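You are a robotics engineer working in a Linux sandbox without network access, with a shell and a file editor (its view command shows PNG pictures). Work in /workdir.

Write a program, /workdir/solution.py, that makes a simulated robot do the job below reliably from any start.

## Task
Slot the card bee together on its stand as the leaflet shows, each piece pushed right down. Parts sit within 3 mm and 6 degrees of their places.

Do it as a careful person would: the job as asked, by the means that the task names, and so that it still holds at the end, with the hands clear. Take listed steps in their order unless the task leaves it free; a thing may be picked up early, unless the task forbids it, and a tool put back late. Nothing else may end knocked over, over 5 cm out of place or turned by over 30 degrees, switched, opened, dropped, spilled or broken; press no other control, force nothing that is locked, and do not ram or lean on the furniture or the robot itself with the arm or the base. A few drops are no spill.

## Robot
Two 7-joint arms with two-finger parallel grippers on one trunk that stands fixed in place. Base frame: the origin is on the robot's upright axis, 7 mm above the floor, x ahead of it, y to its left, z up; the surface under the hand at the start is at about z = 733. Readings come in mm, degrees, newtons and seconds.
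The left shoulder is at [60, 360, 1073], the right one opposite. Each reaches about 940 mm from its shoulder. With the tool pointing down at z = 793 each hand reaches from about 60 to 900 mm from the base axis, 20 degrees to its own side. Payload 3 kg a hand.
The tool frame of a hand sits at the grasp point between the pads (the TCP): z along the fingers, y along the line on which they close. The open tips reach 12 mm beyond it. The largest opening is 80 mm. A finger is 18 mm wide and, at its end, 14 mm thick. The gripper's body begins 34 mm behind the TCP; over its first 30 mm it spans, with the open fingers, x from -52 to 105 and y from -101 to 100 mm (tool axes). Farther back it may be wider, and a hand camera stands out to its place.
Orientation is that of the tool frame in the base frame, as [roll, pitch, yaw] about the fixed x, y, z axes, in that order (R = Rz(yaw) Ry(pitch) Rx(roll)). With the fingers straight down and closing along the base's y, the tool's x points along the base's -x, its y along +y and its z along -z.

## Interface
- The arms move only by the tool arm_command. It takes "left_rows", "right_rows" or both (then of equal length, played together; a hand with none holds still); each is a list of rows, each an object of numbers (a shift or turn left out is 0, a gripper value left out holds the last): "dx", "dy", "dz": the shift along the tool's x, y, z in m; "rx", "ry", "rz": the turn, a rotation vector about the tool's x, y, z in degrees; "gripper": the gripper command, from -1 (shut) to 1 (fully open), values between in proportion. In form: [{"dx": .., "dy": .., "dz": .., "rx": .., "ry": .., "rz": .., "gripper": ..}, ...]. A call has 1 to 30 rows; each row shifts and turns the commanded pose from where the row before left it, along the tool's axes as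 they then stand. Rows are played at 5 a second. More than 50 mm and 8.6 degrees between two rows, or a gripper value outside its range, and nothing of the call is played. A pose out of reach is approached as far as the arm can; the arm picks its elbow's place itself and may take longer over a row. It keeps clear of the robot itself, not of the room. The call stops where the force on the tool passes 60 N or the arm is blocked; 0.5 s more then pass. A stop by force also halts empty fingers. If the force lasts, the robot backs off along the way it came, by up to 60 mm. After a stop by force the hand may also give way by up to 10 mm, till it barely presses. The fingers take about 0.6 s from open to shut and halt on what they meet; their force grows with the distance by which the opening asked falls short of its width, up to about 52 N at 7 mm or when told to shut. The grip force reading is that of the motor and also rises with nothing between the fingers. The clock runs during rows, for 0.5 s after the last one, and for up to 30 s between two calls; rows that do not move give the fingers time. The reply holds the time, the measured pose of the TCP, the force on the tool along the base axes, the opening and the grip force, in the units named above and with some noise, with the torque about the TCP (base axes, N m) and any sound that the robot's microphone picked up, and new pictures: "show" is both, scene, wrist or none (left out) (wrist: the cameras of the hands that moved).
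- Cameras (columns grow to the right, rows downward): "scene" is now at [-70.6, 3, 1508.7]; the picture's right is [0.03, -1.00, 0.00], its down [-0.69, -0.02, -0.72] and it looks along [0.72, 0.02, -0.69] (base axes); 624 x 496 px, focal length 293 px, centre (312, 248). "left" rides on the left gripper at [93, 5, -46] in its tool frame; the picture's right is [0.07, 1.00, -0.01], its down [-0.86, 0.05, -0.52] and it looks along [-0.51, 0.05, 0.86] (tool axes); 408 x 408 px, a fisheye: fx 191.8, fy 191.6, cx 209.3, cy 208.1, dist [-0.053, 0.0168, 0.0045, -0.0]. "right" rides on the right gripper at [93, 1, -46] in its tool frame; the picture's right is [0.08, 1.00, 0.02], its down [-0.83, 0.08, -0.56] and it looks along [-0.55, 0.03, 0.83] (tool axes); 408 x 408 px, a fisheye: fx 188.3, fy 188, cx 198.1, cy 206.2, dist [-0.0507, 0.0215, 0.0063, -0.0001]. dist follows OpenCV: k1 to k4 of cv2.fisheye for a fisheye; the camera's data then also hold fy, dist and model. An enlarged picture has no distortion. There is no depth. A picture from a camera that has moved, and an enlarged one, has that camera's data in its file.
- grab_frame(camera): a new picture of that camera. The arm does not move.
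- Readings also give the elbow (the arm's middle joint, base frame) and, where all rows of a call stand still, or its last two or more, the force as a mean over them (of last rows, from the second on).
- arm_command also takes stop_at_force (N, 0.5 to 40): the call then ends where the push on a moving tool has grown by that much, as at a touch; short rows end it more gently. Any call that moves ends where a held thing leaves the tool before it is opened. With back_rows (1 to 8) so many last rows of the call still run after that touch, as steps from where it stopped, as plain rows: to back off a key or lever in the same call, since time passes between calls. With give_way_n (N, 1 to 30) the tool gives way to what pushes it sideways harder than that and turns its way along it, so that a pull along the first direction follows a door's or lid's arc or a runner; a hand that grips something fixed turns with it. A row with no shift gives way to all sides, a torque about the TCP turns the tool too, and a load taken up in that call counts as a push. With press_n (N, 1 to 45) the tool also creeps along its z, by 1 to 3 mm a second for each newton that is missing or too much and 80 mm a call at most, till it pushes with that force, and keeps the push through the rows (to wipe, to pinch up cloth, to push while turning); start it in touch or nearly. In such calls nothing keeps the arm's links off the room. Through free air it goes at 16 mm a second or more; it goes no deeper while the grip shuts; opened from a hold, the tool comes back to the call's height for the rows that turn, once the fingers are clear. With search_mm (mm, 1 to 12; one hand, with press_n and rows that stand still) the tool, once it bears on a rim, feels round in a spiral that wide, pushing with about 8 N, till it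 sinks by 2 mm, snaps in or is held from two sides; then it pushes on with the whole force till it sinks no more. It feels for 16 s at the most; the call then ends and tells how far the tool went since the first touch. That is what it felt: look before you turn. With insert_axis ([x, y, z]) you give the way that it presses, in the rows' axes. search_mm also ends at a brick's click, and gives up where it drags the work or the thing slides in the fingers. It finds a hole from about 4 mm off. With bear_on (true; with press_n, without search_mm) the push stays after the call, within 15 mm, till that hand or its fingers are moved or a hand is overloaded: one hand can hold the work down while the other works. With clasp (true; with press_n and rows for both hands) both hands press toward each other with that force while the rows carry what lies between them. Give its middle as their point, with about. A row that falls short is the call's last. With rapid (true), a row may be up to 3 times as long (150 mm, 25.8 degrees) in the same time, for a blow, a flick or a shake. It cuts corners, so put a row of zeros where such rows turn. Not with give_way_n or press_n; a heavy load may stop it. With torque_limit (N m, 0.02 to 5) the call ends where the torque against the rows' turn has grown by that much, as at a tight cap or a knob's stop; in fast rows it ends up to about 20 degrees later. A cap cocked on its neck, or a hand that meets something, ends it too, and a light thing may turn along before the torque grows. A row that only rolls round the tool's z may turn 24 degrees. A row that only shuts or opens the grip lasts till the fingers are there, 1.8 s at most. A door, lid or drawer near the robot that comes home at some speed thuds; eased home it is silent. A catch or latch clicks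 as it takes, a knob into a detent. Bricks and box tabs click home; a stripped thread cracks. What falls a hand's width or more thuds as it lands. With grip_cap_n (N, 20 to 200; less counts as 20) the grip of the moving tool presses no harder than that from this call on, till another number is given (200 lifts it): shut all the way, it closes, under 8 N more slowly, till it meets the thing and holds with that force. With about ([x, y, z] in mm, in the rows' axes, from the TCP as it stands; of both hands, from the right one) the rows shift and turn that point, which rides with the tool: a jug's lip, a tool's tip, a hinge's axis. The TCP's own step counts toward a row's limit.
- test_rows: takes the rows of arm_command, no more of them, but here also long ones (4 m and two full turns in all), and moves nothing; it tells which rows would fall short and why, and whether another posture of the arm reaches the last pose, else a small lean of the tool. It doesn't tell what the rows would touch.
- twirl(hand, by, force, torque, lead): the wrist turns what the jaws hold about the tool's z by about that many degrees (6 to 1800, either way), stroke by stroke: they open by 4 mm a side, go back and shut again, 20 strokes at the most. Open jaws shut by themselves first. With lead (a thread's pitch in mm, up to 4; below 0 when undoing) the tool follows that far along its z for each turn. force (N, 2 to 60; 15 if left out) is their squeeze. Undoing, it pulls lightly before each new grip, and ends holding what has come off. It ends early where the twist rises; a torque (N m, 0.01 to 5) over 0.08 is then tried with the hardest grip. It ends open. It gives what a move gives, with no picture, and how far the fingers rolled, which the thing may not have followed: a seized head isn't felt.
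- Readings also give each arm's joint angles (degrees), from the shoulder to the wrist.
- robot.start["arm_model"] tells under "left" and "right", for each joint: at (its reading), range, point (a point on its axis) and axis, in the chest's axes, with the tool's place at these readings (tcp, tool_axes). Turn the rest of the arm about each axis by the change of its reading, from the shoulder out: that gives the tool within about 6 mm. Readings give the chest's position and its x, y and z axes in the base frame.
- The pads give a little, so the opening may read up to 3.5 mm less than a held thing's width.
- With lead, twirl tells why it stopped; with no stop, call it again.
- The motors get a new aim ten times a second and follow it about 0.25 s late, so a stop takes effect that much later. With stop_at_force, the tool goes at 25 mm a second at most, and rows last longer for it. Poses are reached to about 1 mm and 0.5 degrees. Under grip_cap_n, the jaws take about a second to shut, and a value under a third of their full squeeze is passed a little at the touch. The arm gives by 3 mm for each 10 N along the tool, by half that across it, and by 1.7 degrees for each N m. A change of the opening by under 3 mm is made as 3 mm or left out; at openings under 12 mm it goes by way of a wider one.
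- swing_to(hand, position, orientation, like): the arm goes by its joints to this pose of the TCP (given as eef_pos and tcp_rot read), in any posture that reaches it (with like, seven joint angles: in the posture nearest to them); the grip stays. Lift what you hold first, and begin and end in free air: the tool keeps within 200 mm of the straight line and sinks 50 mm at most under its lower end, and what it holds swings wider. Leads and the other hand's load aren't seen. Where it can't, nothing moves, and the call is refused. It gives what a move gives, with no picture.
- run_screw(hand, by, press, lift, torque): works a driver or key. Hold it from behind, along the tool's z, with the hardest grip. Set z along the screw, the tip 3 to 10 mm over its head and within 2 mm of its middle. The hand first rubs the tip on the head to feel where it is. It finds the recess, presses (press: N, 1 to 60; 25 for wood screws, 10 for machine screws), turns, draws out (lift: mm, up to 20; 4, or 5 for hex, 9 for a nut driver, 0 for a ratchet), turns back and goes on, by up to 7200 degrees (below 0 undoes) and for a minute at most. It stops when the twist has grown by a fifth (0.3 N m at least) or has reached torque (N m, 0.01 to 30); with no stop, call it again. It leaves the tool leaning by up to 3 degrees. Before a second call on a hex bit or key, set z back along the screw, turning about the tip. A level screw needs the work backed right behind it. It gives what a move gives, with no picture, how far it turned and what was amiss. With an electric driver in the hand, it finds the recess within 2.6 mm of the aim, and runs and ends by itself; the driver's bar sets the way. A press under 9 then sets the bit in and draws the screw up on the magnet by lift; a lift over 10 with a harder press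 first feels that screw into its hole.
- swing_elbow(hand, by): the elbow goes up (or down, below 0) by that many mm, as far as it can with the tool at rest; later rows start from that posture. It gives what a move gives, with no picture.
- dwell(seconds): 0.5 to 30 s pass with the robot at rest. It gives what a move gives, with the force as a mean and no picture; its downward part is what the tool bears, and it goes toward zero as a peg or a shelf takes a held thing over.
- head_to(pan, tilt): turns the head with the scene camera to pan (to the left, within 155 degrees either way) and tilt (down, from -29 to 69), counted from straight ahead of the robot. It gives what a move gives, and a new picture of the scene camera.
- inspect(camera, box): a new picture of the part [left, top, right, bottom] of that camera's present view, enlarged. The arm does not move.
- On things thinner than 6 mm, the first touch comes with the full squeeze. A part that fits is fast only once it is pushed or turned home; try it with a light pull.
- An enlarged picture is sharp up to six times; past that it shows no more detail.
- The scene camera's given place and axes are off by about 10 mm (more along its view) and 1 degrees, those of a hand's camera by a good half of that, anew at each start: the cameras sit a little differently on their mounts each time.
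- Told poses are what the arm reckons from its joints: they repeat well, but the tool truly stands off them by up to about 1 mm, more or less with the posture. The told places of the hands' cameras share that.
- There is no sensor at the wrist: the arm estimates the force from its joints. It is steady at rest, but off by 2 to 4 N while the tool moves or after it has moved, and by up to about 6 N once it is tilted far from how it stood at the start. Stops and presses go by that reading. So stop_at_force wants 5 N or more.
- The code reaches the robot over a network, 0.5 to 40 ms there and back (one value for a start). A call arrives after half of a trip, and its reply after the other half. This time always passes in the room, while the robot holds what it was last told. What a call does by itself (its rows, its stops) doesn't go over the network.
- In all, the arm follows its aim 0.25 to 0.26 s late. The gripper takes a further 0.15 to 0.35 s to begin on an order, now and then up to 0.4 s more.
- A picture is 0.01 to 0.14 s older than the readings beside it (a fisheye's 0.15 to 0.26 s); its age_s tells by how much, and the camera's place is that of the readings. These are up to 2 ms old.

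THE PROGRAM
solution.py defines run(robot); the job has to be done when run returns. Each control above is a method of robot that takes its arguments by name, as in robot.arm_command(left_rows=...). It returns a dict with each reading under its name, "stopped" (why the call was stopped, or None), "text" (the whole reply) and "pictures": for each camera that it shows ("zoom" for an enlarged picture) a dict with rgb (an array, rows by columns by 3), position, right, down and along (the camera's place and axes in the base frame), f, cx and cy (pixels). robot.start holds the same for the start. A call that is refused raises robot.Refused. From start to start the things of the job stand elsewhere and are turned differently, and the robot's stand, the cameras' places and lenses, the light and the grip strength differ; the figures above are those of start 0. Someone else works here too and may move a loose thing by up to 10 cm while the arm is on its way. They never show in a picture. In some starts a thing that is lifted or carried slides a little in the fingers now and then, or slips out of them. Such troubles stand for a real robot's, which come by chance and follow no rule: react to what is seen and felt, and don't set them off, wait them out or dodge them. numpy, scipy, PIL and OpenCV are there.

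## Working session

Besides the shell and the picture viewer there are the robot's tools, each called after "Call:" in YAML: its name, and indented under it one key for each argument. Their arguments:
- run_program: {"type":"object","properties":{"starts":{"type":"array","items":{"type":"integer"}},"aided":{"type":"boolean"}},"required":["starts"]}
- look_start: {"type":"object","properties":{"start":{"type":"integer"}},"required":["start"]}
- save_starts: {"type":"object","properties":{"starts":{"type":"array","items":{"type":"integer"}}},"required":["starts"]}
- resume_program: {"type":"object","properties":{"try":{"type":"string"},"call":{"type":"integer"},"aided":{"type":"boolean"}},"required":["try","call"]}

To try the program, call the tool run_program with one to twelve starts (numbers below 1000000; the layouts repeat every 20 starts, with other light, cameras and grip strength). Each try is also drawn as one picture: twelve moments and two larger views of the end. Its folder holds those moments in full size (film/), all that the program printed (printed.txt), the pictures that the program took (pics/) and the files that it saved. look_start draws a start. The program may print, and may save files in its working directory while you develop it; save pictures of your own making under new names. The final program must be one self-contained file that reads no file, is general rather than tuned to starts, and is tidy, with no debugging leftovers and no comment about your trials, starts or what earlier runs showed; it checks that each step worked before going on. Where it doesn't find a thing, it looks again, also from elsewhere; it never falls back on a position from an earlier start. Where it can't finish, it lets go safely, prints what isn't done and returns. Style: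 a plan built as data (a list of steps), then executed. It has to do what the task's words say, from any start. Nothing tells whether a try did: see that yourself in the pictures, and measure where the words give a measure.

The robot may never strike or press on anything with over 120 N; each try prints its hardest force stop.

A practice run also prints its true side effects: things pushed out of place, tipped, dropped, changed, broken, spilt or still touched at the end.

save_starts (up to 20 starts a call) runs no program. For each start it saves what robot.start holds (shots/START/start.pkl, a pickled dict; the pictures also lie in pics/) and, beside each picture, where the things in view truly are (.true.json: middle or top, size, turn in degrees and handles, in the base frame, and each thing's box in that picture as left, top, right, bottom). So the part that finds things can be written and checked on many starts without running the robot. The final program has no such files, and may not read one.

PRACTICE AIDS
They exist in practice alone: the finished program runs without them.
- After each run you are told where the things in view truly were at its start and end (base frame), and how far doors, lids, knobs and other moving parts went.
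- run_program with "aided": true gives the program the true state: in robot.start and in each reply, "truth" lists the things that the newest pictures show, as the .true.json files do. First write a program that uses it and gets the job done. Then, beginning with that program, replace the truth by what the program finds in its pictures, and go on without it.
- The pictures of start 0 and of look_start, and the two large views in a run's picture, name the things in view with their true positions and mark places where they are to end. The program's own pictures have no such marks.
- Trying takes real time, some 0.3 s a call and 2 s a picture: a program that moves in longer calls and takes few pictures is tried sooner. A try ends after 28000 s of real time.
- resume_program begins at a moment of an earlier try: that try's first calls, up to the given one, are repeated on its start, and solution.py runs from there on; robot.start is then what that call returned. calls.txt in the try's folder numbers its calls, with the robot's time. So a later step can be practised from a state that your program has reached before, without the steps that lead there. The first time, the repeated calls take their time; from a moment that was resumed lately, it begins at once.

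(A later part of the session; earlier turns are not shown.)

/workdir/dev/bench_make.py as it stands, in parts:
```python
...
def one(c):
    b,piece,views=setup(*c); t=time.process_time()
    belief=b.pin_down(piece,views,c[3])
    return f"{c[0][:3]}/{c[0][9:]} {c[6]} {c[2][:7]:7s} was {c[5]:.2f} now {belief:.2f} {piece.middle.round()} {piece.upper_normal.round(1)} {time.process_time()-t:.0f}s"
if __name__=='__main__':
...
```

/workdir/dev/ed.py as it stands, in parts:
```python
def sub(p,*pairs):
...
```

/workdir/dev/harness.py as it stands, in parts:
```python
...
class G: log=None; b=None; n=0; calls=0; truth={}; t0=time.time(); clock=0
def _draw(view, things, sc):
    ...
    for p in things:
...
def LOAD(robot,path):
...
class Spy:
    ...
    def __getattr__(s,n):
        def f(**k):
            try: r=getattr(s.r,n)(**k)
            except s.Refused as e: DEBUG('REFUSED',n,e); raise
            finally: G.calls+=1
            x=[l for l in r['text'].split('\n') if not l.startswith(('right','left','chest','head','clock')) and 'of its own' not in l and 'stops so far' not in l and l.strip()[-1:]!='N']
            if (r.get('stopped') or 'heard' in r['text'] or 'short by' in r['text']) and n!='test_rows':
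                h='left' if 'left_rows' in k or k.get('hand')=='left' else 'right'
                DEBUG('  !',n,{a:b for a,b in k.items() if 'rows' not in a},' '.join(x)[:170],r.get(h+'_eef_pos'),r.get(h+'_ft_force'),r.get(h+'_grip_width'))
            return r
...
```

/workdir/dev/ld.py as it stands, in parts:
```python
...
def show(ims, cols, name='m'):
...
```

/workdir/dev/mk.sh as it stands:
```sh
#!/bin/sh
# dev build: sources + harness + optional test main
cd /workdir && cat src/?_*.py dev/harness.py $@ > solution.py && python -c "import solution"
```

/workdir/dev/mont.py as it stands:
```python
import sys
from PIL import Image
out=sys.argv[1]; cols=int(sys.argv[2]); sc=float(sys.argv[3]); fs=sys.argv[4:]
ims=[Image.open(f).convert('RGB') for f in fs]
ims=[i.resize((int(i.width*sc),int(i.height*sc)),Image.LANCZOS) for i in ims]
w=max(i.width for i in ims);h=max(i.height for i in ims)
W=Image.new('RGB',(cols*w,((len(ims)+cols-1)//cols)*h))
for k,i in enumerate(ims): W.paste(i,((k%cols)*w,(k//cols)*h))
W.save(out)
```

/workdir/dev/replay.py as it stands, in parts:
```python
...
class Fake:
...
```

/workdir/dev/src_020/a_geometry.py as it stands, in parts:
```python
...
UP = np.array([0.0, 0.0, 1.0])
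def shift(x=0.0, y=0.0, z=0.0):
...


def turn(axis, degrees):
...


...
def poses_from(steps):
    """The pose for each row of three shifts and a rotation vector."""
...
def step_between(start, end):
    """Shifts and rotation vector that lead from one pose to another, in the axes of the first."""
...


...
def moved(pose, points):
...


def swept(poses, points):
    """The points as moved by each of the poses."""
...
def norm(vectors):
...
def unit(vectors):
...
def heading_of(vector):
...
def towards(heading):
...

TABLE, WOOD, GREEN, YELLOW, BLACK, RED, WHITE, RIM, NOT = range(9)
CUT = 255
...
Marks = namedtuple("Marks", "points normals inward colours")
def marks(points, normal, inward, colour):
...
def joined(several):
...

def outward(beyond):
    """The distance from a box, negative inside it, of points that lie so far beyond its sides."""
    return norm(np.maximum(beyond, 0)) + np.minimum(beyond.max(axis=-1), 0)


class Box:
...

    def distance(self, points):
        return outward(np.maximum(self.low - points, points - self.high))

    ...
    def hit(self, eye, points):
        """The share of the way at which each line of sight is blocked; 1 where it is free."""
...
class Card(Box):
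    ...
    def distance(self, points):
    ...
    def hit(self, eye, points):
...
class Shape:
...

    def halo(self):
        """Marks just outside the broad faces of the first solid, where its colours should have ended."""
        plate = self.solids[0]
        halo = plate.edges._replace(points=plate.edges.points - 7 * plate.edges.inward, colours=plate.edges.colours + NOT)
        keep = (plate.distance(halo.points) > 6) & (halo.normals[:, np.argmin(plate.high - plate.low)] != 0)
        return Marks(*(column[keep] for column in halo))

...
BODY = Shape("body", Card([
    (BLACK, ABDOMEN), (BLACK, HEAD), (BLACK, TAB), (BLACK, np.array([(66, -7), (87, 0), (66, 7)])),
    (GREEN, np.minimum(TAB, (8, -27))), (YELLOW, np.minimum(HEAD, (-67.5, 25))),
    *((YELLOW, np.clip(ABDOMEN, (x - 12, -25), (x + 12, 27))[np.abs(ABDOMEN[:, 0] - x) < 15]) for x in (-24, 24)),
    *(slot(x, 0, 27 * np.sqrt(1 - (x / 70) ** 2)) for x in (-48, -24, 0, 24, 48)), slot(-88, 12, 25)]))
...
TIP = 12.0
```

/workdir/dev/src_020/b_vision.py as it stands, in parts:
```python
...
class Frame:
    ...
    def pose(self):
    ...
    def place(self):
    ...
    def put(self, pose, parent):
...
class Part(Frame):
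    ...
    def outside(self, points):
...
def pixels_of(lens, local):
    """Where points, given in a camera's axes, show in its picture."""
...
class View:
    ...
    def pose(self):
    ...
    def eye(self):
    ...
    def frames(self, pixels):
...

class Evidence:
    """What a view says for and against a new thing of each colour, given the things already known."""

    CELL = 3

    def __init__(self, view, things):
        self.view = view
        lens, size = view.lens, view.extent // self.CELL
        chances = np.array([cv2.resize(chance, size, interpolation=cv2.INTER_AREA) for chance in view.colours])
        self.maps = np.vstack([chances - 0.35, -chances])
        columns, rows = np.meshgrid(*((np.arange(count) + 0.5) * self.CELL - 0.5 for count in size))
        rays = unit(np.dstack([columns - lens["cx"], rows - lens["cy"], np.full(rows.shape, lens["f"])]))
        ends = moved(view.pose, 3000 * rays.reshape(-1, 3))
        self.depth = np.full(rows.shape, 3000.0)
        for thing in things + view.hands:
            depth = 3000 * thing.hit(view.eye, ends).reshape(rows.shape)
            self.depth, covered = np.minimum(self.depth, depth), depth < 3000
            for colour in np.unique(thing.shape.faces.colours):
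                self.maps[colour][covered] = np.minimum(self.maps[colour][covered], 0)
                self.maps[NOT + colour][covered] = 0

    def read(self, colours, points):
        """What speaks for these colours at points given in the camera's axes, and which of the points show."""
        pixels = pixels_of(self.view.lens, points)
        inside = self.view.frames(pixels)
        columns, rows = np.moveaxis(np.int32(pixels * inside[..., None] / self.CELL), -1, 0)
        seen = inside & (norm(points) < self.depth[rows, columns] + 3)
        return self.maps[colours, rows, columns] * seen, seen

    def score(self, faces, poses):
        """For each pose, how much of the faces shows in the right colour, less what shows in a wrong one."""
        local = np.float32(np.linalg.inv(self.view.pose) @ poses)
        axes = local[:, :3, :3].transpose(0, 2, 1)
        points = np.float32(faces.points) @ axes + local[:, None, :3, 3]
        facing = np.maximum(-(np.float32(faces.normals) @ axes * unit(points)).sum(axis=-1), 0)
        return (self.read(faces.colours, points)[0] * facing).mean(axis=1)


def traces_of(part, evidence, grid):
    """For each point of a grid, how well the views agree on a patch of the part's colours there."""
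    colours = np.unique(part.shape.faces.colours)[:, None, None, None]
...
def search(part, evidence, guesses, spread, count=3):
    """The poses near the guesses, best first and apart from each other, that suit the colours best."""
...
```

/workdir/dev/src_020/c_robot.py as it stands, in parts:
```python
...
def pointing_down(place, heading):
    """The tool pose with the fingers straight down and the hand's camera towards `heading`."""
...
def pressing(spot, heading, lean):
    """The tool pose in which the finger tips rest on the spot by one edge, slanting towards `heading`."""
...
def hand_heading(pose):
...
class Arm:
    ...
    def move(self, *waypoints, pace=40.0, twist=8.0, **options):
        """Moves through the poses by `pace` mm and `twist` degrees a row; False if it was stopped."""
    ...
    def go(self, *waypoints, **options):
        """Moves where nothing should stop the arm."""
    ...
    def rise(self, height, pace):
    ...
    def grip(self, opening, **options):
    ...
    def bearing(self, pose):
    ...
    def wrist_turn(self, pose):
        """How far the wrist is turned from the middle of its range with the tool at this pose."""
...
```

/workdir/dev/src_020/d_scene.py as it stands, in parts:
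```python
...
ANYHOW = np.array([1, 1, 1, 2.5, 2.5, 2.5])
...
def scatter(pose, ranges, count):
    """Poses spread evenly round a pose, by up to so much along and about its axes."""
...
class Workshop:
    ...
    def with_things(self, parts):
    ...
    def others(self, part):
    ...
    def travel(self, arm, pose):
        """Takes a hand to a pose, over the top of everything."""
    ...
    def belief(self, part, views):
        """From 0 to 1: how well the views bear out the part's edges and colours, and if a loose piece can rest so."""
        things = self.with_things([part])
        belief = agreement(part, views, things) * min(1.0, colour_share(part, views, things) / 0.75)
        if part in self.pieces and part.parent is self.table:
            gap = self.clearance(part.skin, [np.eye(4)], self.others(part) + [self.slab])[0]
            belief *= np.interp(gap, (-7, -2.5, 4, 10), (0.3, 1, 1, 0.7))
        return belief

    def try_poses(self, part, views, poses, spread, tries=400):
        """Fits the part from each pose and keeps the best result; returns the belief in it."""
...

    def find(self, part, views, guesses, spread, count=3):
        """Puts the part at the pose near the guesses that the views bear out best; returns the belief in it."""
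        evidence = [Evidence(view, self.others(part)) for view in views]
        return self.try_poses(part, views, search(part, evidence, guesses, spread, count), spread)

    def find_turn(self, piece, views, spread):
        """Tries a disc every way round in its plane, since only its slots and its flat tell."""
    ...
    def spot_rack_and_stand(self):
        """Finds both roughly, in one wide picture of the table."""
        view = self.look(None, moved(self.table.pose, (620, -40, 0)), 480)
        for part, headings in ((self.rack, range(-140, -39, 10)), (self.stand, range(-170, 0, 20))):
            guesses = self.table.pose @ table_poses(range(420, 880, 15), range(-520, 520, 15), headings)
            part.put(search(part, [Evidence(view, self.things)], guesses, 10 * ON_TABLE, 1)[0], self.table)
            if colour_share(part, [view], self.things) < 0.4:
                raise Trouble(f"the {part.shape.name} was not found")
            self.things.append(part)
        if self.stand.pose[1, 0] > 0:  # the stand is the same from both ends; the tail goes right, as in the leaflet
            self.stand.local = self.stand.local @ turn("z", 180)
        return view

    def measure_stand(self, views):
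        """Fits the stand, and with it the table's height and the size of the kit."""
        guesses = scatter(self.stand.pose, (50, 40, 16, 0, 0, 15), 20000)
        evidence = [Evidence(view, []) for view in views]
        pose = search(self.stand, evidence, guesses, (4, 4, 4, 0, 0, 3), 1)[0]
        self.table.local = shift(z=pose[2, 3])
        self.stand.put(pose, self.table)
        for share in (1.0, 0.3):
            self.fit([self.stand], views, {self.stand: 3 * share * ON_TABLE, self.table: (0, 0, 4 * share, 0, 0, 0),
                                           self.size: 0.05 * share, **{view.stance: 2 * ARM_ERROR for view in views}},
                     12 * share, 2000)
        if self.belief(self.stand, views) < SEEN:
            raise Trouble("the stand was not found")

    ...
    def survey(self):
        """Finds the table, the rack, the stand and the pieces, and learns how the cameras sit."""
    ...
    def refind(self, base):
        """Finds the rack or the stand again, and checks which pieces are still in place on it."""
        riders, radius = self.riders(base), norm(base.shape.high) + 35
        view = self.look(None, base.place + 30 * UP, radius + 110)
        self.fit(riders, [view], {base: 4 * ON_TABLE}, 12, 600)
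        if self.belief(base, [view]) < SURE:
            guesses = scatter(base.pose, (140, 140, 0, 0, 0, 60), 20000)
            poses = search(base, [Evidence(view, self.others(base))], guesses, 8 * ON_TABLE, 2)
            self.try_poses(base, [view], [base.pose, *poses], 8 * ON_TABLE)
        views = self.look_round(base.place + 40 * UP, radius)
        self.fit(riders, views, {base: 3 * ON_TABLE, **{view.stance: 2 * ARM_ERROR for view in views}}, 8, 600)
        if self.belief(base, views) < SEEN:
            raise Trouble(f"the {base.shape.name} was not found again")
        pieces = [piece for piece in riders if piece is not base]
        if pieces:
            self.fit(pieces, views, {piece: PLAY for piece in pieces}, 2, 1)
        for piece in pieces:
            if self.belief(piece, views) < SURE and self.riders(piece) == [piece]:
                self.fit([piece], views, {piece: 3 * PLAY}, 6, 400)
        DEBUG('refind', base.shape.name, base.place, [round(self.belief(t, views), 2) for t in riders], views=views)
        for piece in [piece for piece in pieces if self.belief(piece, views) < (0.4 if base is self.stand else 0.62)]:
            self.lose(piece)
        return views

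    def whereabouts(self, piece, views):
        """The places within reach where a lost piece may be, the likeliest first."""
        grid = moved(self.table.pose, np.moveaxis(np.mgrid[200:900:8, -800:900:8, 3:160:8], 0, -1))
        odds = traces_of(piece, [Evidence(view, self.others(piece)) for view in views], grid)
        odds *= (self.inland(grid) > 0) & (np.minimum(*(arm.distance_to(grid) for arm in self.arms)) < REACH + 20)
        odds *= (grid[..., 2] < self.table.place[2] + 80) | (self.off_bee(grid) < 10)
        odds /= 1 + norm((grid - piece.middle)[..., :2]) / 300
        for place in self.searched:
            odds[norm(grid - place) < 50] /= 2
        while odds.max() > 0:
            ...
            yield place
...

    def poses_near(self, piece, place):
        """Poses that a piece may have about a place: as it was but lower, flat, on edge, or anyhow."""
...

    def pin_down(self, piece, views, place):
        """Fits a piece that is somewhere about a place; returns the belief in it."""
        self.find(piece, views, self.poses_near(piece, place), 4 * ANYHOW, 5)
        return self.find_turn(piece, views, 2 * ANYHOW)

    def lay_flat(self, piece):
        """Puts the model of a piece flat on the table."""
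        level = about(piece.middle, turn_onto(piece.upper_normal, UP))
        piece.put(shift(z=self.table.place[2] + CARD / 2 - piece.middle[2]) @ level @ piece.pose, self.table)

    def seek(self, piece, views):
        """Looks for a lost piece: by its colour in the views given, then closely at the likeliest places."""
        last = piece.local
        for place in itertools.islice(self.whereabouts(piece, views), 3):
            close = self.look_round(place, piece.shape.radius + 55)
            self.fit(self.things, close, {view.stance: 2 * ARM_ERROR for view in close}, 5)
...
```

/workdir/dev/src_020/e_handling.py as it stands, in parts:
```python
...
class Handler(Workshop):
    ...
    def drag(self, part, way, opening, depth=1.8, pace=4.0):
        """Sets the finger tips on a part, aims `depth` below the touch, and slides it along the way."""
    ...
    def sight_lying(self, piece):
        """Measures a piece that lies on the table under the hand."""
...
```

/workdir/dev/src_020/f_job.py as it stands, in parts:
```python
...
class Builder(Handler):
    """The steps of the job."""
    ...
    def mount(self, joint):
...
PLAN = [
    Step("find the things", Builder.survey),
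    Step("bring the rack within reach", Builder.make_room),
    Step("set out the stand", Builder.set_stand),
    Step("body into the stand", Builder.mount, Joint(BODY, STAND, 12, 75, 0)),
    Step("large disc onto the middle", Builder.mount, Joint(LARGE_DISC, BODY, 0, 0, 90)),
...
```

```bash
cd /workdir && python - <<'E'
s=open('dev/harness.py').read()
s=s.replace("""x=[l for l in r['text'].split('\\n') if not l.startswith(('right','left','chest','head','clock'))""","""x=[l for l in r['text'].split('\\n') if not l.startswith(('right_','left_','chest','head','clock'))""")
s=s.replace("""' '.join(x)[:170],r.get(h+'_eef_pos'),r.get(h+'_ft_force'),r.get(h+'_grip_width'))""","""' '.join(x)[:300],r.get(h+'_eef_pos'),r.get(h+'_ft_force'),r.get(h+'_grip_width'),*([r.get(h+'_tcp_rot'),r.get(h+'_joint angles')] if 'short by' in r['text'] else []))""")
s+='''
def TRUE(robot,name,near=None):
    T=robot.grab_frame(camera='scene')['truth']; T=T['things'] if isinstance(T,dict) else T
    T=[t for t in T if name in t['name']]
    t=min(T,key=lambda t:0 if near is None else norm(np.array(t['centre'])-near))
    return np.array([*t['centre'],t['yaw'],t['tilt']],float)
'''
open('dev/harness.py','w').write(s)
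E
cat > dev/x_t.py <<'E'
def MAIN(robot):
    b,done=LOAD(robot,'/workdir/runs/021_start103/state225.pkl')
    try: b.mount(PLAN[7].joint)
    except Trouble as t: print(t)
    r=robot.dwell(seconds=0.5); print(r['text'])
E
dev/mk.sh dev/x_t.py
```

```text
(no output)
```

Call:
resume_program:
  try: "021_start103"
  call: 225

```text
start 103: the program ran to its end; ended at 327 s after 9 calls; force stops 0; side effects: bee rib0 is still touched; picture: runs/022_start103/film.png
truly, at the start (base frame, mm): bee stand middle [666.0, -46.0, 747.0], turned -93.0 degrees; card bee body middle [720.0, 214.0, 782.0], turned -92.0 degrees; small black card disc middle [572.0, 315.0, 763.0], turned 99.0 degrees; yellow card disc middle [582.0, 218.0, 770.0], turned 92.0 degrees; large black card disc middle [579.0, 250.0, 773.0], turned 84.0 degrees; yellow card disc middle [585.0, 141.0, 770.0], turned 87.0 degrees; small black card disc middle [587.0, 165.0, 763.0], turned 97.0 degrees; card wing middle [673.0, 289.0, 779.0], turned -88.0 degrees; card wing middle [676.0, 207.0, 779.0], turned -88.0 degrees; card feeler piece middle [655.0, 93.0, 769.0], turned 92.0 degrees; bee parts rack middle [642.0, 206.0, 743.0], turned -88.0 degrees
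truly, at the end (base frame, mm): bee stand middle [540.0, -150.0, 747.0], turned -66.0 degrees; card bee body middle [540.0, -149.0, 787.0], turned -66.0 degrees; small black card disc middle [514.0, -97.0, 887.0], turned -66.0 degrees; yellow card disc middle [535.0, -139.0, 806.0], turned 114.0 degrees; large black card disc middle [545.0, -160.0, 806.0], turned 115.0 degrees; yellow card disc middle [554.0, -182.0, 806.0], turned -65.0 degrees; small black card disc middle [587.0, 165.0, 763.0], turned 97.0 degrees; card wing middle [673.0, 289.0, 779.0], turned -88.0 degrees; card wing middle [676.0, 207.0, 779.0], turned -88.0 degrees; card feeler piece middle [655.0, 93.0, 769.0], turned 92.0 degrees; bee parts rack middle [642.0, 206.0, 743.0], turned -88.0 degrees; bee leaflet middle [935.0, -58.0, 864.0], turned -82.0 degrees
the left arm fell short of its aim
clock: 326.7
left_eef_pos: [531.5, -89.5, 909.5]
left_tcp_rot: [-179.9, -24.9, -156.2]
left_ft_force: [0.6, 1.0, -0.5]
left_mean force: [0.49, 0.98, -0.49]
left_moment: [-0.21, 0.03, -0.1]
left_grip_width: 1.9
left_finger_force: 47.4
left_joint angles: [163.7, -85.9, -91.1, 88.5, -61.1, 86.5, 95.0]
left_elbow: [386.0, 369.0, 1094.1]
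right_eef_pos: [435.2, -404.5, 1006.9]
right_tcp_rot: [-179.7, 24.7, -110.7]
right_ft_force: [-0.1, -1.5, -1.7]
right_mean force: [-0.14, -1.36, -1.64]
right_moment: [0.07, -0.09, 0.04]
right_grip_width: 80.0
right_finger_force: 0.1
right_joint angles: [-3.3, -26.4, -12.1, 157.1, 25.9, 48.6, -100.8]
right_elbow: [-8.9, -373.0, 1392.1]
chest position: [0.2, -0.0, 1072.9]
chest axes: [[1.0, 0.0, 0.0], [0.0, 1.0, 0.0], [0.0, 0.0, 1.0]]
head pan, tilt: [0.1, 47.9]
```

```bash
cd /workdir && cat > dev/x_t.py <<'E'
def MAIN(robot):
    b,done=LOAD(robot,'/workdir/runs/021_start108/state425.pkl')
    arm=b.arm; piece=[p for p in b.pieces if p.parent is b.table][0]
    J=lambda: robot.dwell(seconds=0.5)['left_joint angles']
    print(piece.middle,heading_of(piece.pose[:,2]),J())
    p=arm.tool.pose
    r=robot.swing_to(hand='left',position=p[:3,3].tolist(),orientation=Rotation.from_matrix(p[:3,:3]).as_euler('xyz',degrees=True).tolist(),like=[-arm.bearing(p),0,0,135,0,50,arm.wrist_turn(p)-45])
    arm.read(r); print(r['text'].split('\n')[0],r['stopped'],J(),step_between(p,arm.tool.pose))
    def sight():
        arm.go(pointing_down(arm.tool.place+60*UP,hand_heading(arm.tool.pose)))
        b.sight_lying(piece)
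    b.travel(arm,pointing_down(piece.middle+115*UP,180)); b.sight_lying(piece)
    for k,(lean,opening,depth,dirn) in enumerate(((15,6,1.8,90),(0,6,1.8,90),(40,6,1.8,90),(58,6,1.8,-90),(15,6,4,-90),(40,6,1.8,180),(15,6,1.8,180),(-15,6,1.8,0))):
        was=piece.pose; m=piece.middle
        press=pressing(m+1.5*UP,180,-lean if lean<30 else lean)
        if lean>30: press=pressing(m+1.5*UP,180,-lean)
        try:
            b.drag(piece,[press,shift(*30*towards(dirn))@press],opening,depth)
            sight()
        except Trouble as t: print(t); arm.rise(60,10)
        print(lean,opening,depth,dirn,'moved',piece.middle-m,round(step_between(was,piece.pose)[4]))
    # V push from the bottom
    for length,swing in ((60,0),(90,60),(90,-60),(40,60)):
        was=piece.pose; h=heading_of(piece.pose[:,2]); k=b.size.value
        spot=piece.outside((-12,0,-24)); spot[2]=b.table.place[2]
        flip=min((0,180),key=lambda f:abs(arm.wrist_turn(pointing_down(spot,h+f))))
        def tool(s,hh): return pressing(s,hh+flip,12 if flip else -12)@np.eye(4) if False else pointing_down(s,hh+flip)@shift(x=9 if flip else -9,z=-TIP)
        start=tool(spot-10*towards(h),h)
        arm.grip(62); b.travel(arm,shift(z=100)@start); arm.go(shift(z=10)@start,pace=15)
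        arm.move(shift(z=-10)@start,pace=1.2,stop_at_force=6)
        dz=arm.tool.place[2]-start[2,3]+0.8
        s=spot.copy(); way=[tool(s,h)]; hh=h
        for i in range(6):
            s=s+length/6*towards(hh+swing/12); hh+=swing/6; way.append(tool(s,hh))
        way=[shift(z=dz)@w for w in way]
        arm.go(shift(z=dz)@start,pace=1)
        ok=arm.move(*way,pace=5,twist=3,stop_at_force=15)
        o=[ok,round(dz,1),step_between(way[-1],arm.tool.pose)[:3],arm.force]
        piece.put(way[-1]@np.linalg.inv(way[0])@piece.pose,b.table); pred=piece.pose
        arm.move(shift(*-4*towards(hh))@arm.tool.pose,pace=2); sight()
        print('push',length,swing,o,'err',step_between(pred,piece.pose)[::2],piece.middle)
E
dev/mk.sh dev/x_t.py
```

```text
(no output)
```

Call:
resume_program:
  try: "021_start108"
  call: 425

```text
start 108: the program ran to its end; ended at 956 s after 108 calls; force stops 0; side effects: bee spine on the floor; picture: runs/023_start108/film.png
truly, at the start (base frame, mm): bee stand middle [627.0, -340.0, 749.0], turned -56.0 degrees; card bee body middle [716.0, -77.0, 783.0], turned -103.0 degrees; small black card disc middle [594.0, 42.0, 765.0], turned 77.0 degrees; yellow card disc middle [572.0, -29.0, 771.0], turned 74.0 degrees; large black card disc middle [592.0, 7.0, 775.0], turned 77.0 degrees; yellow card disc middle [557.0, -110.0, 771.0], turned 86.0 degrees; small black card disc middle [565.0, -80.0, 765.0], turned 77.0 degrees; card wing middle [677.0, 3.0, 780.0], turned -103.0 degrees; card wing middle [659.0, -74.0, 780.0], turned -103.0 degrees; card feeler piece middle [611.0, -175.0, 771.0], turned 77.0 degrees; bee parts rack middle [628.0, -66.0, 746.0], turned -103.0 degrees; bee leaflet middle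 [875.0, -352.0, 867.0], turned -95.0 degrees
truly, at the end (base frame, mm): bee stand middle [460.0, -221.0, 749.0], turned -65.0 degrees; card bee body middle [172.0, 456.0, -4.0], turned -152.0 degrees; small black card disc middle [606.0, 203.0, 765.0], turned 71.0 degrees; yellow card disc middle [578.0, 135.0, 771.0], turned 68.0 degrees; large black card disc middle [601.0, 168.0, 775.0], turned 71.0 degrees; yellow card disc middle [555.0, 56.0, 771.0], turned 80.0 degrees; small black card disc middle [566.0, 85.0, 765.0], turned 71.0 degrees; card wing middle [685.0, 157.0, 780.0], turned -109.0 degrees; card wing middle [660.0, 82.0, 780.0], turned -108.0 degrees; card feeler piece middle [603.0, -15.0, 771.0], turned 71.0 degrees; bee parts rack middle [629.0, 93.0, 746.0], turned -109.0 degrees
[443.1 336.1 737.9] -147.5002874014563 [-138.1, 38.7, 114.7, 145.2, -40.7, 60.4, 5.4]
clock: 775.2 None [-26.2, -16.4, 0.8, 147.8, 0.4, 48.7, -25.9] [-0.2 -0.2 -0.1  0.1  0.1  0.1]
15 6 1.8 90 moved [ 0.7 16.9  0. ] -2
0 6 1.8 90 moved [0.5 5.  0. ] 0
the left arm fell short of its aim
40 6 1.8 90 moved [0. 0. 0.] 0
the left arm fell short of its aim
58 6 1.8 -90 moved [0. 0. 0.] 0
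15 6 4 -90 moved [  0.2 -22.2   0. ] 0
the left arm fell short of its aim
40 6 1.8 180 moved [0. 0. 0.] 0
15 6 1.8 180 moved [-14.8  -0.5   0. ] 0
-15 6 1.8 0 moved [1.3 0.3 0. ] 0
push 60 0 [True, -0.9, array([-0. , -0.3,  0.1]), array([ 0.5, -0.1,  0.6])] err [-0.9  0.6 -4.3] [380.6 307.  737.9]
push 90 60 [True, -0.7, array([0.1, 0.4, 0.3]), array([-0.3, -0.2,  0.6])] err [ -7.    7.2 -14.7] [336.1 218.5 737.9]
push 90 -60 [False, -0.9, array([12.4, -2.6, -0.1]), array([ 0.3, -0.6,  0.2])] err [  0.7 -11.7   2.5] [277.7 180.1 737.9]
Traceback (most recent call last):
  File "solution.py", line 2039, in run
    try: (MAIN if 'MAIN' in globals() else _run)(G.robot)
         ~~~~~~~~~~~~~~~~~~~~~~~~~~~~~~~~~~~~~~~^^^^^^^^^
  File "solution.py", line 2088, in MAIN
    arm.move(shift(*-4*towards(hh))@arm.tool.pose,pace=2); sight()
                                                           ~~~~~^^
  File "solution.py", line 2059, in sight
    b.sight_lying(piece)
    ~~~~~~~~~~~~~^^^^^^^
  File "solution.py", line 1467, in sight_lying
    raise Trouble(f"the {piece.shape.name} did not slide along")
<run_path>.Trouble: the body did not slide along
```

```bash
cd /workdir && export OMP_NUM_THREADS=1 && cat /tmp/t1.py; dev/mk.sh; grep -E "^(3[2-7][0-9])\|" runs/021_start101/log.txt | grep -E "sight|home|seated" | cut -c1-210
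```

```text
import sys; sys.path.insert(0,'/workdir/dev')
from replay import *
f=Fake('015_start13'); b=Builder(f); S.G.b=b
for name in ('spot_rack_and_stand','measure_stand','find','align_scene_camera'):
    def wrap(fn,name=name):
        def g(*a,**k):
            r=fn(*a,**k); print(name,b.rack.place,heading_of(b.rack.pose[:,0]).round(1),b.stand.place,round(b.size.value,3), r if name=='find' else ''); 
            if name=='align_scene_camera': sys.exit()
            return r
        return g
    setattr(b,name,wrap(getattr(b,name)))
b.survey()
324|504s sight [-0.2 -0.1  0.1  0.   0.   0. ] [-1.8 -0.1 -0.1 -0.1  0.3  0.4] [-0.1 -0.1  0.1  0.   0.  -0.1] [-0.1  0.1  0. ] [0.93, 0.88, 0.92, 0.79] [d034]
329|520s home True [ 0.7 -0.6 -0.9 -0.1 -0.1 -0.1] [1.3 0.4 0.6] 2.9
335|526s seated [ 0.7  0.4 -0.5  1.5 -0.8 -0.8] [0.85, 0.81, 0.76, 0.87, 0.89, 0.87, 0.91, 0.92, 0.83] [d035]
349|556s sight [ 0.4 -0.1  0.1  0.   0.   0.2] [ 0.3 -0.2 -2.1 -0.  -0.5 -0.1] [ 0.1 -0.1 -0.1 -0.2 -0.3 -0.5] [ 0.1 -0.1 -0.1] [0.92, 0.89, 0.92, 0.81] [d037]
354|568s sight [-0.1  0.   0.2  0.   0.  -0.1] [ 0.8 -0.1  0.7 -0.1  0.1  0.1] [-0.  -0.1 -0.  -0.2  0.3 -0.1] [0.2 0.1 0.1] [0.9, 0.86, 0.93, 0.79] [d038]
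360|582s home True [-0.5 -0.7 -1.   0.  -0.1  0.2] [0.  0.  0.2] 2.9
366|588s seated [ 0.2 -0.1 -0.6 -0.3 -0.5 -0.3] [0.84, 0.86, 0.9, 0.77, 0.83, 0.87, 0.91, 0.92, 0.89, 0.85] [d039]
377|598s seated [ 0.2  0.3 -0.1 -0.1  0.6 -7.2] [0.74, 0.66, 0.87, 0.71, 0.8, 0.75, 0.87, 0.87, 0.86, 0.87] [d041]
```

```bash
cd /workdir && export OMP_NUM_THREADS=1 && sed -i "s/Fake('015_start13')/Fake(sys.argv[1])/" /tmp/t1.py && (python -W ignore /tmp/t1.py 021_start105 & python -W ignore /tmp/t1.py 019_start41 > /tmp/o2; wait; cat /tmp/o2); python dev/mont.py /tmp/m.jpg 1 0.6 runs/021_start101/d039.jpg runs/021_start101/d041.jpg
```

```text
spot_rack_and_stand [621.6 199.  738. ] -75.5 [668.  -97.4 738. ] 1.0 
measure_stand [621.6 199.  729.1] -75.5 [647.3 -95.9 729.1] 0.936 
find [615.  234.4 729.1] -19.4 [647.3 -95.9 729.1] 0.936 0.20003971250515373
align_scene_camera [612.4 235.3 729.1] -19.9 [647.3 -95.9 729.1] 0.928 
spot_rack_and_stand [712.7 147.8 738. ] -76.4 [ 735.4 -173.   738. ] 1.0 
measure_stand [712.7 147.8 751.6] -76.4 [ 718.  -175.4  751.6] 0.968 
find [698.8 133.1 751.6] -76.6 [ 718.  -175.4  751.6] 0.968 0.57463497
align_scene_camera [698.6 133.8 751.6] -76.5 [ 718.  -175.4  751.6] 0.977 
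```

View /tmp/m.jpg

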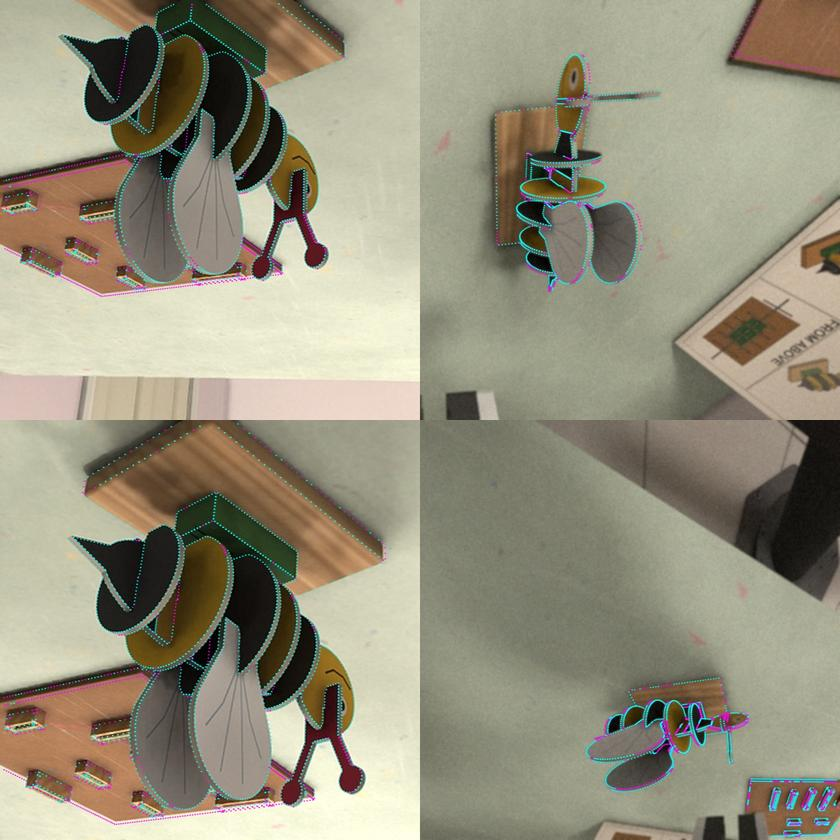

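```bash
cd /workdir && export OMP_NUM_THREADS=1 && cat > /tmp/t3.py <<'E'
import sys; sys.path.insert(0,'/workdir/dev')
from replay import *
f=Fake(sys.argv[1]); b=Builder(f); S.G.b=b
def find(part,views,guesses,spread,count):
    ims=[]
    C=np.array([(200,200,200),(170,100,40),(0,160,0),(255,230,0),(0,0,0),(255,0,0),(255,255,255)])
    for v in views:
        e=Evidence(v,b.others(part))
        ims.append(np.hstack([cv2.resize(x.astype(np.uint8),(330,330)) for x in (v.lens['rgb'],np.einsum('cij,ck->ijk',v.colours[:7],C))]))
    cv2.imwrite('/tmp/m.jpg',np.hstack(ims)[...,::-1])
    ev=[Evidence(v,b.others(part)) for v in views]
    for P in (shift(613,200,729.1)@turn('z',-76),shift(615,234,729.1)@turn('z',-19.4)):
        for F in (part.shape.faces,part.shape.halo()):
            F=F._replace(points=F.points*b.size.value); print(len(F.points),[round(float(e.score(F,P[None])[0])*len(F.points)) for e in ev])
    for P in search(part,ev,guesses,spread,count): print(P[:3,3],heading_of(P[:,0]))
    sys.exit()
b.find=find
b.survey()
E
python -W ignore /tmp/t3.py 021_start105
```

```text
5242 [457, 482]
684 [-17, -1]
5242 [329, 294]
684 [-69, -83]
[618.1 248.  729.1] -27.733267122946305
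[614.4 230.9 729.1] -19.362418304137016
```

View /tmp/m.jpg

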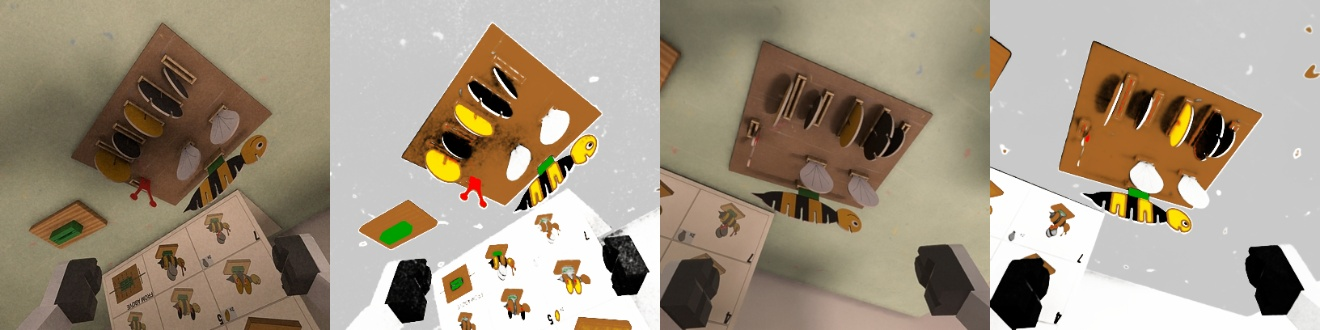

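```bash
cd /workdir && export OMP_NUM_THREADS=1 && cat dev/ed.py && python - <<'E'
import sys; sys.path.insert(0,'dev')
from ed import sub
sub('a_geometry.py',
"TABLE, WOOD, GREEN, YELLOW, BLACK, RED, WHITE, RIM, NOT = range(9)","TABLE, WOOD, GREEN, YELLOW, BLACK, RED, WHITE, RIM, OWN, FOREIGN = range(10)",
('    def halo(self):','    def distance(self, points):\n        return np.min'),
'''    def probes(self):
        """Marks all over one side of the shape, and just outside its first solid, where its colours should end."""
        plate = self.solids[0]
        broad = np.argmin(plate.high - plate.low)
        halo = marks(plate.edges.points - 7 * plate.edges.inward, plate.edges.normals, 0.0, FOREIGN)
        halo = chosen(halo, (plate.distance(halo.points) > 6) & (halo.normals[:, broad] > 0))
        return joined([chosen(self.faces, self.faces.normals[:, broad] >= 0), halo])

''',
'def outward(beyond):','''def chosen(some, which):
    return Marks(*(column[which] for column in some))


def outward(beyond):''')
s=open('src/b_vision.py').read()
s=s[:s.index('class Evidence:')]+'''class Evidence:
    """What a view says for and against a part's colours at each pixel, given the other things."""

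    CELL = 3

    def __init__(self, view, part, others):
        self.view = view
        lens, size, own = view.lens, view.extent // self.CELL, np.unique(part.shape.faces.colours)
        chances = np.array([cv2.resize(chance, size, interpolation=cv2.INTER_AREA) for chance in view.colours])
        columns, rows = np.meshgrid(*((np.arange(count) + 0.5) * self.CELL - 0.5 for count in size))
        rays = unit(np.dstack([columns - lens["cx"], rows - lens["cy"], np.full(rows.shape, lens["f"])]))
        ends = moved(view.pose, 3000 * rays.reshape(-1, 3))
        self.depth, explained = np.full(rows.shape, 3000.0), np.zeros(chances.shape, bool)
        for thing in others + view.hands:
            depth = 3000 * thing.hit(view.eye, ends).reshape(rows.shape)
            self.depth = np.minimum(self.depth, depth)
            explained[np.unique(thing.shape.faces.colours)] |= depth < 3000
        votes = np.minimum(chances - 0.35, ~explained)
        any_own = votes[own].max(axis=0)
        self.maps = np.array([*(votes + any_own) / 2, any_own, -(chances * ~explained)[own].sum(axis=0)])

    def read(self, colours, points):
        """What speaks for these colours at points given in the camera's axes, and which of the points show."""
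        pixels = pixels_of(self.view.lens, points)
        inside = self.view.frames(pixels)
        columns, rows = np.moveaxis(np.int32(pixels * inside[..., None] / self.CELL), -1, 0)
        seen = inside & (norm(points) < self.depth[rows, columns] + 3)
        return self.maps[colours, rows, columns] * seen, seen

    def score(self, probes, poses):
        """For each pose, how much of the part shows in the right colour, less what shows in a wrong one."""
        local = np.float32(np.linalg.inv(self.view.pose) @ poses)
        points = swept(local, np.float32(probes.points))
        facing = np.abs((np.float32(probes.normals) @ local[:, :3, :3].transpose(0, 2, 1) * unit(points)).sum(axis=-1))
        return (self.read(probes.colours, points)[0] * facing).mean(axis=1)


def traces_in(evidence, grid):
    """For each point of a grid, how well the views agree on the part's colours there."""
    votes, seen = zip(*(one.read(OWN, moved(np.linalg.inv(one.view.pose), grid)) for one in evidence))
    return np.maximum(np.sum(votes, axis=0) / (np.sum(seen, axis=0) + 1), 0) ** 2


def search(part, evidence, guesses, spread, count=3):
    """The poses near the guesses, best first and apart from each other, that suit the colours best."""
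    random, probes = np.random.default_rng(0), part.shape.probes()
    probes = chosen(probes._replace(points=probes.points * part.size.value), random.permutation(len(probes.points)))
    centre = shift(*part.shape.middle * part.size.value)

    def ranked(poses, points):
        return poses[np.argsort(-sum(one.score(chosen(probes, slice(points)), poses) for one in evidence))]

    def apart(poses, gap, keep):
        kept, spots = [], swept(poses, probes.points[:12])
        while len(poses) and len(kept) < keep:
            kept.append(poses[0])
            far = norm(spots - spots[0]).mean(axis=1) > gap
            poses, spots = poses[far], spots[far]
        return np.array(kept)

    poses = apart(ranked(ranked(guesses, 60)[:len(guesses) // 12], 400), 12, 6 * count)
    for share in np.geomspace(1.2, 0.15, 9):
        steps = poses_from(random.normal(size=(60, 6)) * np.multiply(spread, share) * (np.arange(60) > 0)[:, None])
        poses = (poses[:, None] @ centre @ steps @ np.linalg.inv(centre)).reshape(-1, 4, 4)
        poses = apart(ranked(poses, 400), 5 + 5 * share, max(count, round(5 * count * share)))
    return poses[:count]
'''
open('src/b_vision.py','w').write(s)
sub('d_scene.py',
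'''    def find(self, part, views, guesses, spread, count=3):
        """Puts the part at the pose near the guesses that the views bear out best; returns the belief in it."""
        evidence = [Evidence(view, self.others(part)) for view in views]
        return self.try_poses(part, views, search(part, evidence, guesses, spread, count), spread)
''','''    def evidence_for(self, part, views):
        return [Evidence(view, part, self.others(part) + [self.slab] * (part in self.pieces)) for view in views]

    def find(self, part, views, guesses, spread, count=3):
        """Puts the part at the pose near the guesses that the views bear out best; returns the belief in it."""
        return self.try_poses(part, views, search(part, self.evidence_for(part, views), guesses, spread, count), spread)
''',
"search(part, [Evidence(view, self.things)], guesses","search(part, self.evidence_for(part, [view]), guesses",
"evidence = [Evidence(view, []) for view in views]","evidence = [Evidence(view, self.stand, []) for view in views]",
"search(base, [Evidence(view, self.others(base))], guesses","search(base, self.evidence_for(base, [view]), guesses",
"        odds = traces_of(piece, [Evidence(view, self.others(piece)) for view in views], grid)\n",
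"""        traces = traces_in(self.evidence_for(piece, views), grid)
        odds = gaussian_filter(traces, (1.5, 1.5, 0.7)) - gaussian_filter(traces, (6, 6, 0.7))
""",
('    def poses_near(','    def lay_flat('),
'''    def pin_down(self, piece, views, place):
        """Fits a piece that is somewhere about a place, however it lies; returns the belief in it."""
        radius = piece.shape.radius
        grid = scatter(shift(*place), (radius, radius, 50, 0, 0, 0), 60000)[:, :3, 3]
        weights = traces_in(self.evidence_for(piece, views), grid) ** 2 + 1e-12
        middles = [scatter(shift(*np.average(grid, 0, weights)), (span, span, 8, 0, 0, 0), 12000) for span in (6, radius / 2)]
        spun, turned = scatter(np.eye(4), (0, 0, 0, 0, 0, 180), 3000), scatter(np.eye(4), (0, 0, 0, 150, 150, 150), 18000)
        turns = np.vstack([turned[::2], spun @ turn("x", 90), spun @ turn("x", -90), turned[1::2]])
        anyhow = np.vstack([np.vstack(middles) @ turns, np.vstack(middles) @ turns[::-1]])
        sunk = scatter(shift(z=-40), (10, 10, 40, 0, 0, 0), 5000) @ scatter(piece.pose, (0, 0, 0, 12, 12, 12), 5000)
        guesses = np.vstack([sunk, anyhow @ shift(*-piece.shape.middle * self.size.value)])
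        self.find(piece, views, guesses, 4 * ANYHOW, 5)
        return self.find_turn(piece, views, 2 * ANYHOW)

''',
"        if part in self.pieces and part.parent is self.table:\n","        if part in self.pieces and part.parent is self.table and (part.shape is not BODY or part.pose[2, 2] < 0.9):\n")
E
dev/mk.sh && python -W ignore /tmp/t1.py 021_start105 | tail -2; time python -W ignore dev/bench_make.py 019_start41:7,8,9,13,15,24 019_start45:14,29,30,31,32 019_start47:43,44,52,53,59 015_start29:23 021_start110:9,13 021_start108:7
```

```text
def sub(p,*pairs):
    p='/workdir/src/'+p if '/' not in p else p
    s=open(p).read()
    for a,b in zip(pairs[::2],pairs[1::2]):
        if isinstance(a,tuple):
            i=s.index(a[0]); j=s.index(a[1],i) if a[1] else len(s); s=s[:i]+b+s[j:]
        else:
            assert a in s,(p,a)
            s=s.replace(a,b)
    open(p,'w').write(s)
find [613.  199.5 728.4] -76.4 [647.  -95.7 728.4] 0.938 0.699703
align_scene_camera [613.2 199.3 728.4] -76.4 [647.  -95.7 728.4] 0.941 
019/41 d007 body    was 0.35 now 0.08 [762. 178. 769.] [0.8 0.1 0.6] 4s
019/41 d008 body    was 0.34 now 0.88 [744. 149. 804.] [0.8 0.2 0.5] 4s
019/41 d009 body    was 0.26 now 0.83 [744. 149. 804.] [0.8 0.2 0.5] 4s
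019/41 d013 body    was 0.29 now 0.88 [743. 149. 804.] [0.8 0.2 0.5] 5s
019/41 d015 body    was 0.90 now 0.90 [744. 149. 803.] [0.8 0.2 0.5] 4s
019/41 d024 body    was 0.81 now 0.82 [735. 147. 810.] [1.  0.2 0.1] 5s
019/45 d014 large b was 0.39 now 0.92 [543. 239. 773.] [-0.2  1.   0.1] 5s
019/45 d029 yellow  was 0.85 now 0.85 [579. 123. 754.] [ 0.  -0.2  1. ] 5s
019/45 d030 yellow  was 0.43 now 0.31 [ 514. -186.  789.] [-0.5  0.9  0. ] 5s
019/45 d031 yellow  was 0.95 now 0.95 [ 497. -181.  810.] [ 0.5 -0.9  0. ] 5s
019/45 d032 small b was 0.90 now 0.90 [565. 169. 751.] [-0.1  0.2  1. ] 4s
019/47 d043 large b was 0.53 now 0.92 [572. 161. 758.] [0.  0.3 0.9] 5s
019/47 d044 large b was 0.51 now 0.93 [572. 161. 758.] [0.  0.3 0.9] 5s
019/47 d052 large b was 0.90 now 0.91 [572. 161. 757.] [0.  0.3 0.9] 5s
019/47 d053 small b was 0.60 now 0.52 [575. 130. 760.] [-0.3  0.5  0.8] 4s
019/47 d059 large b was 0.52 now 0.57 [466. 153. 757.] [0.  0.1 1. ] 5s
015/29 d023 body    was 0.85 now 0.85 [ 438. -224.  815.] [0.9 0.4 0. ] 5s
021/110 d009 body    was 0.85 now 0.85 [ 595. -104.  753.] [0.3 0.2 0.9] 5s
021/110 d013 body    was 0.81 now 0.41 [629. -83. 747.] [0.2 0.1 1. ] 5s
021/108 d007 body    was 0.79 now 0.79 [ 522. -171.  738.] [ 0. -0.  1.] 5s
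real	0m55.923s
user	1m43.252s
sys	0m3.815s
```

```bash
cd /workdir && export OMP_NUM_THREADS=1 && python - <<'E'
s=open('dev/bench_make.py').read()
s=s.replace("""    return f"{c[0][:3]}""","""    if belief<0.75: cv2.imwrite(f'/tmp/bench_{c[0][9:]}_{c[6]}.jpg',np.hstack([S._draw(v,b.with_things([piece]),700/v.extent[1])[:700] for v in views])[...,::-1])
    return f"{c[0][:3]}""")
open('dev/bench_make.py','w').write(s)
E
python -W ignore dev/bench_make.py 019_start47:53,59 021_start110:13 019_start41:7 && python dev/mont.py /tmp/m.jpg 1 0.45 /tmp/bench_47_d053.jpg /tmp/bench_47_d059.jpg /tmp/bench_110_d013.jpg /tmp/bench_41_d007.jpg
```

```text
019/47 d053 small b was 0.60 now 0.52 [575. 130. 760.] [-0.3  0.5  0.8] 4s
019/47 d059 large b was 0.52 now 0.57 [466. 153. 757.] [0.  0.1 1. ] 6s
021/110 d013 body    was 0.81 now 0.41 [629. -83. 747.] [0.2 0.1 1. ] 5s
019/41 d007 body    was 0.35 now 0.08 [762. 178. 769.] [0.8 0.1 0.6] 5s
```

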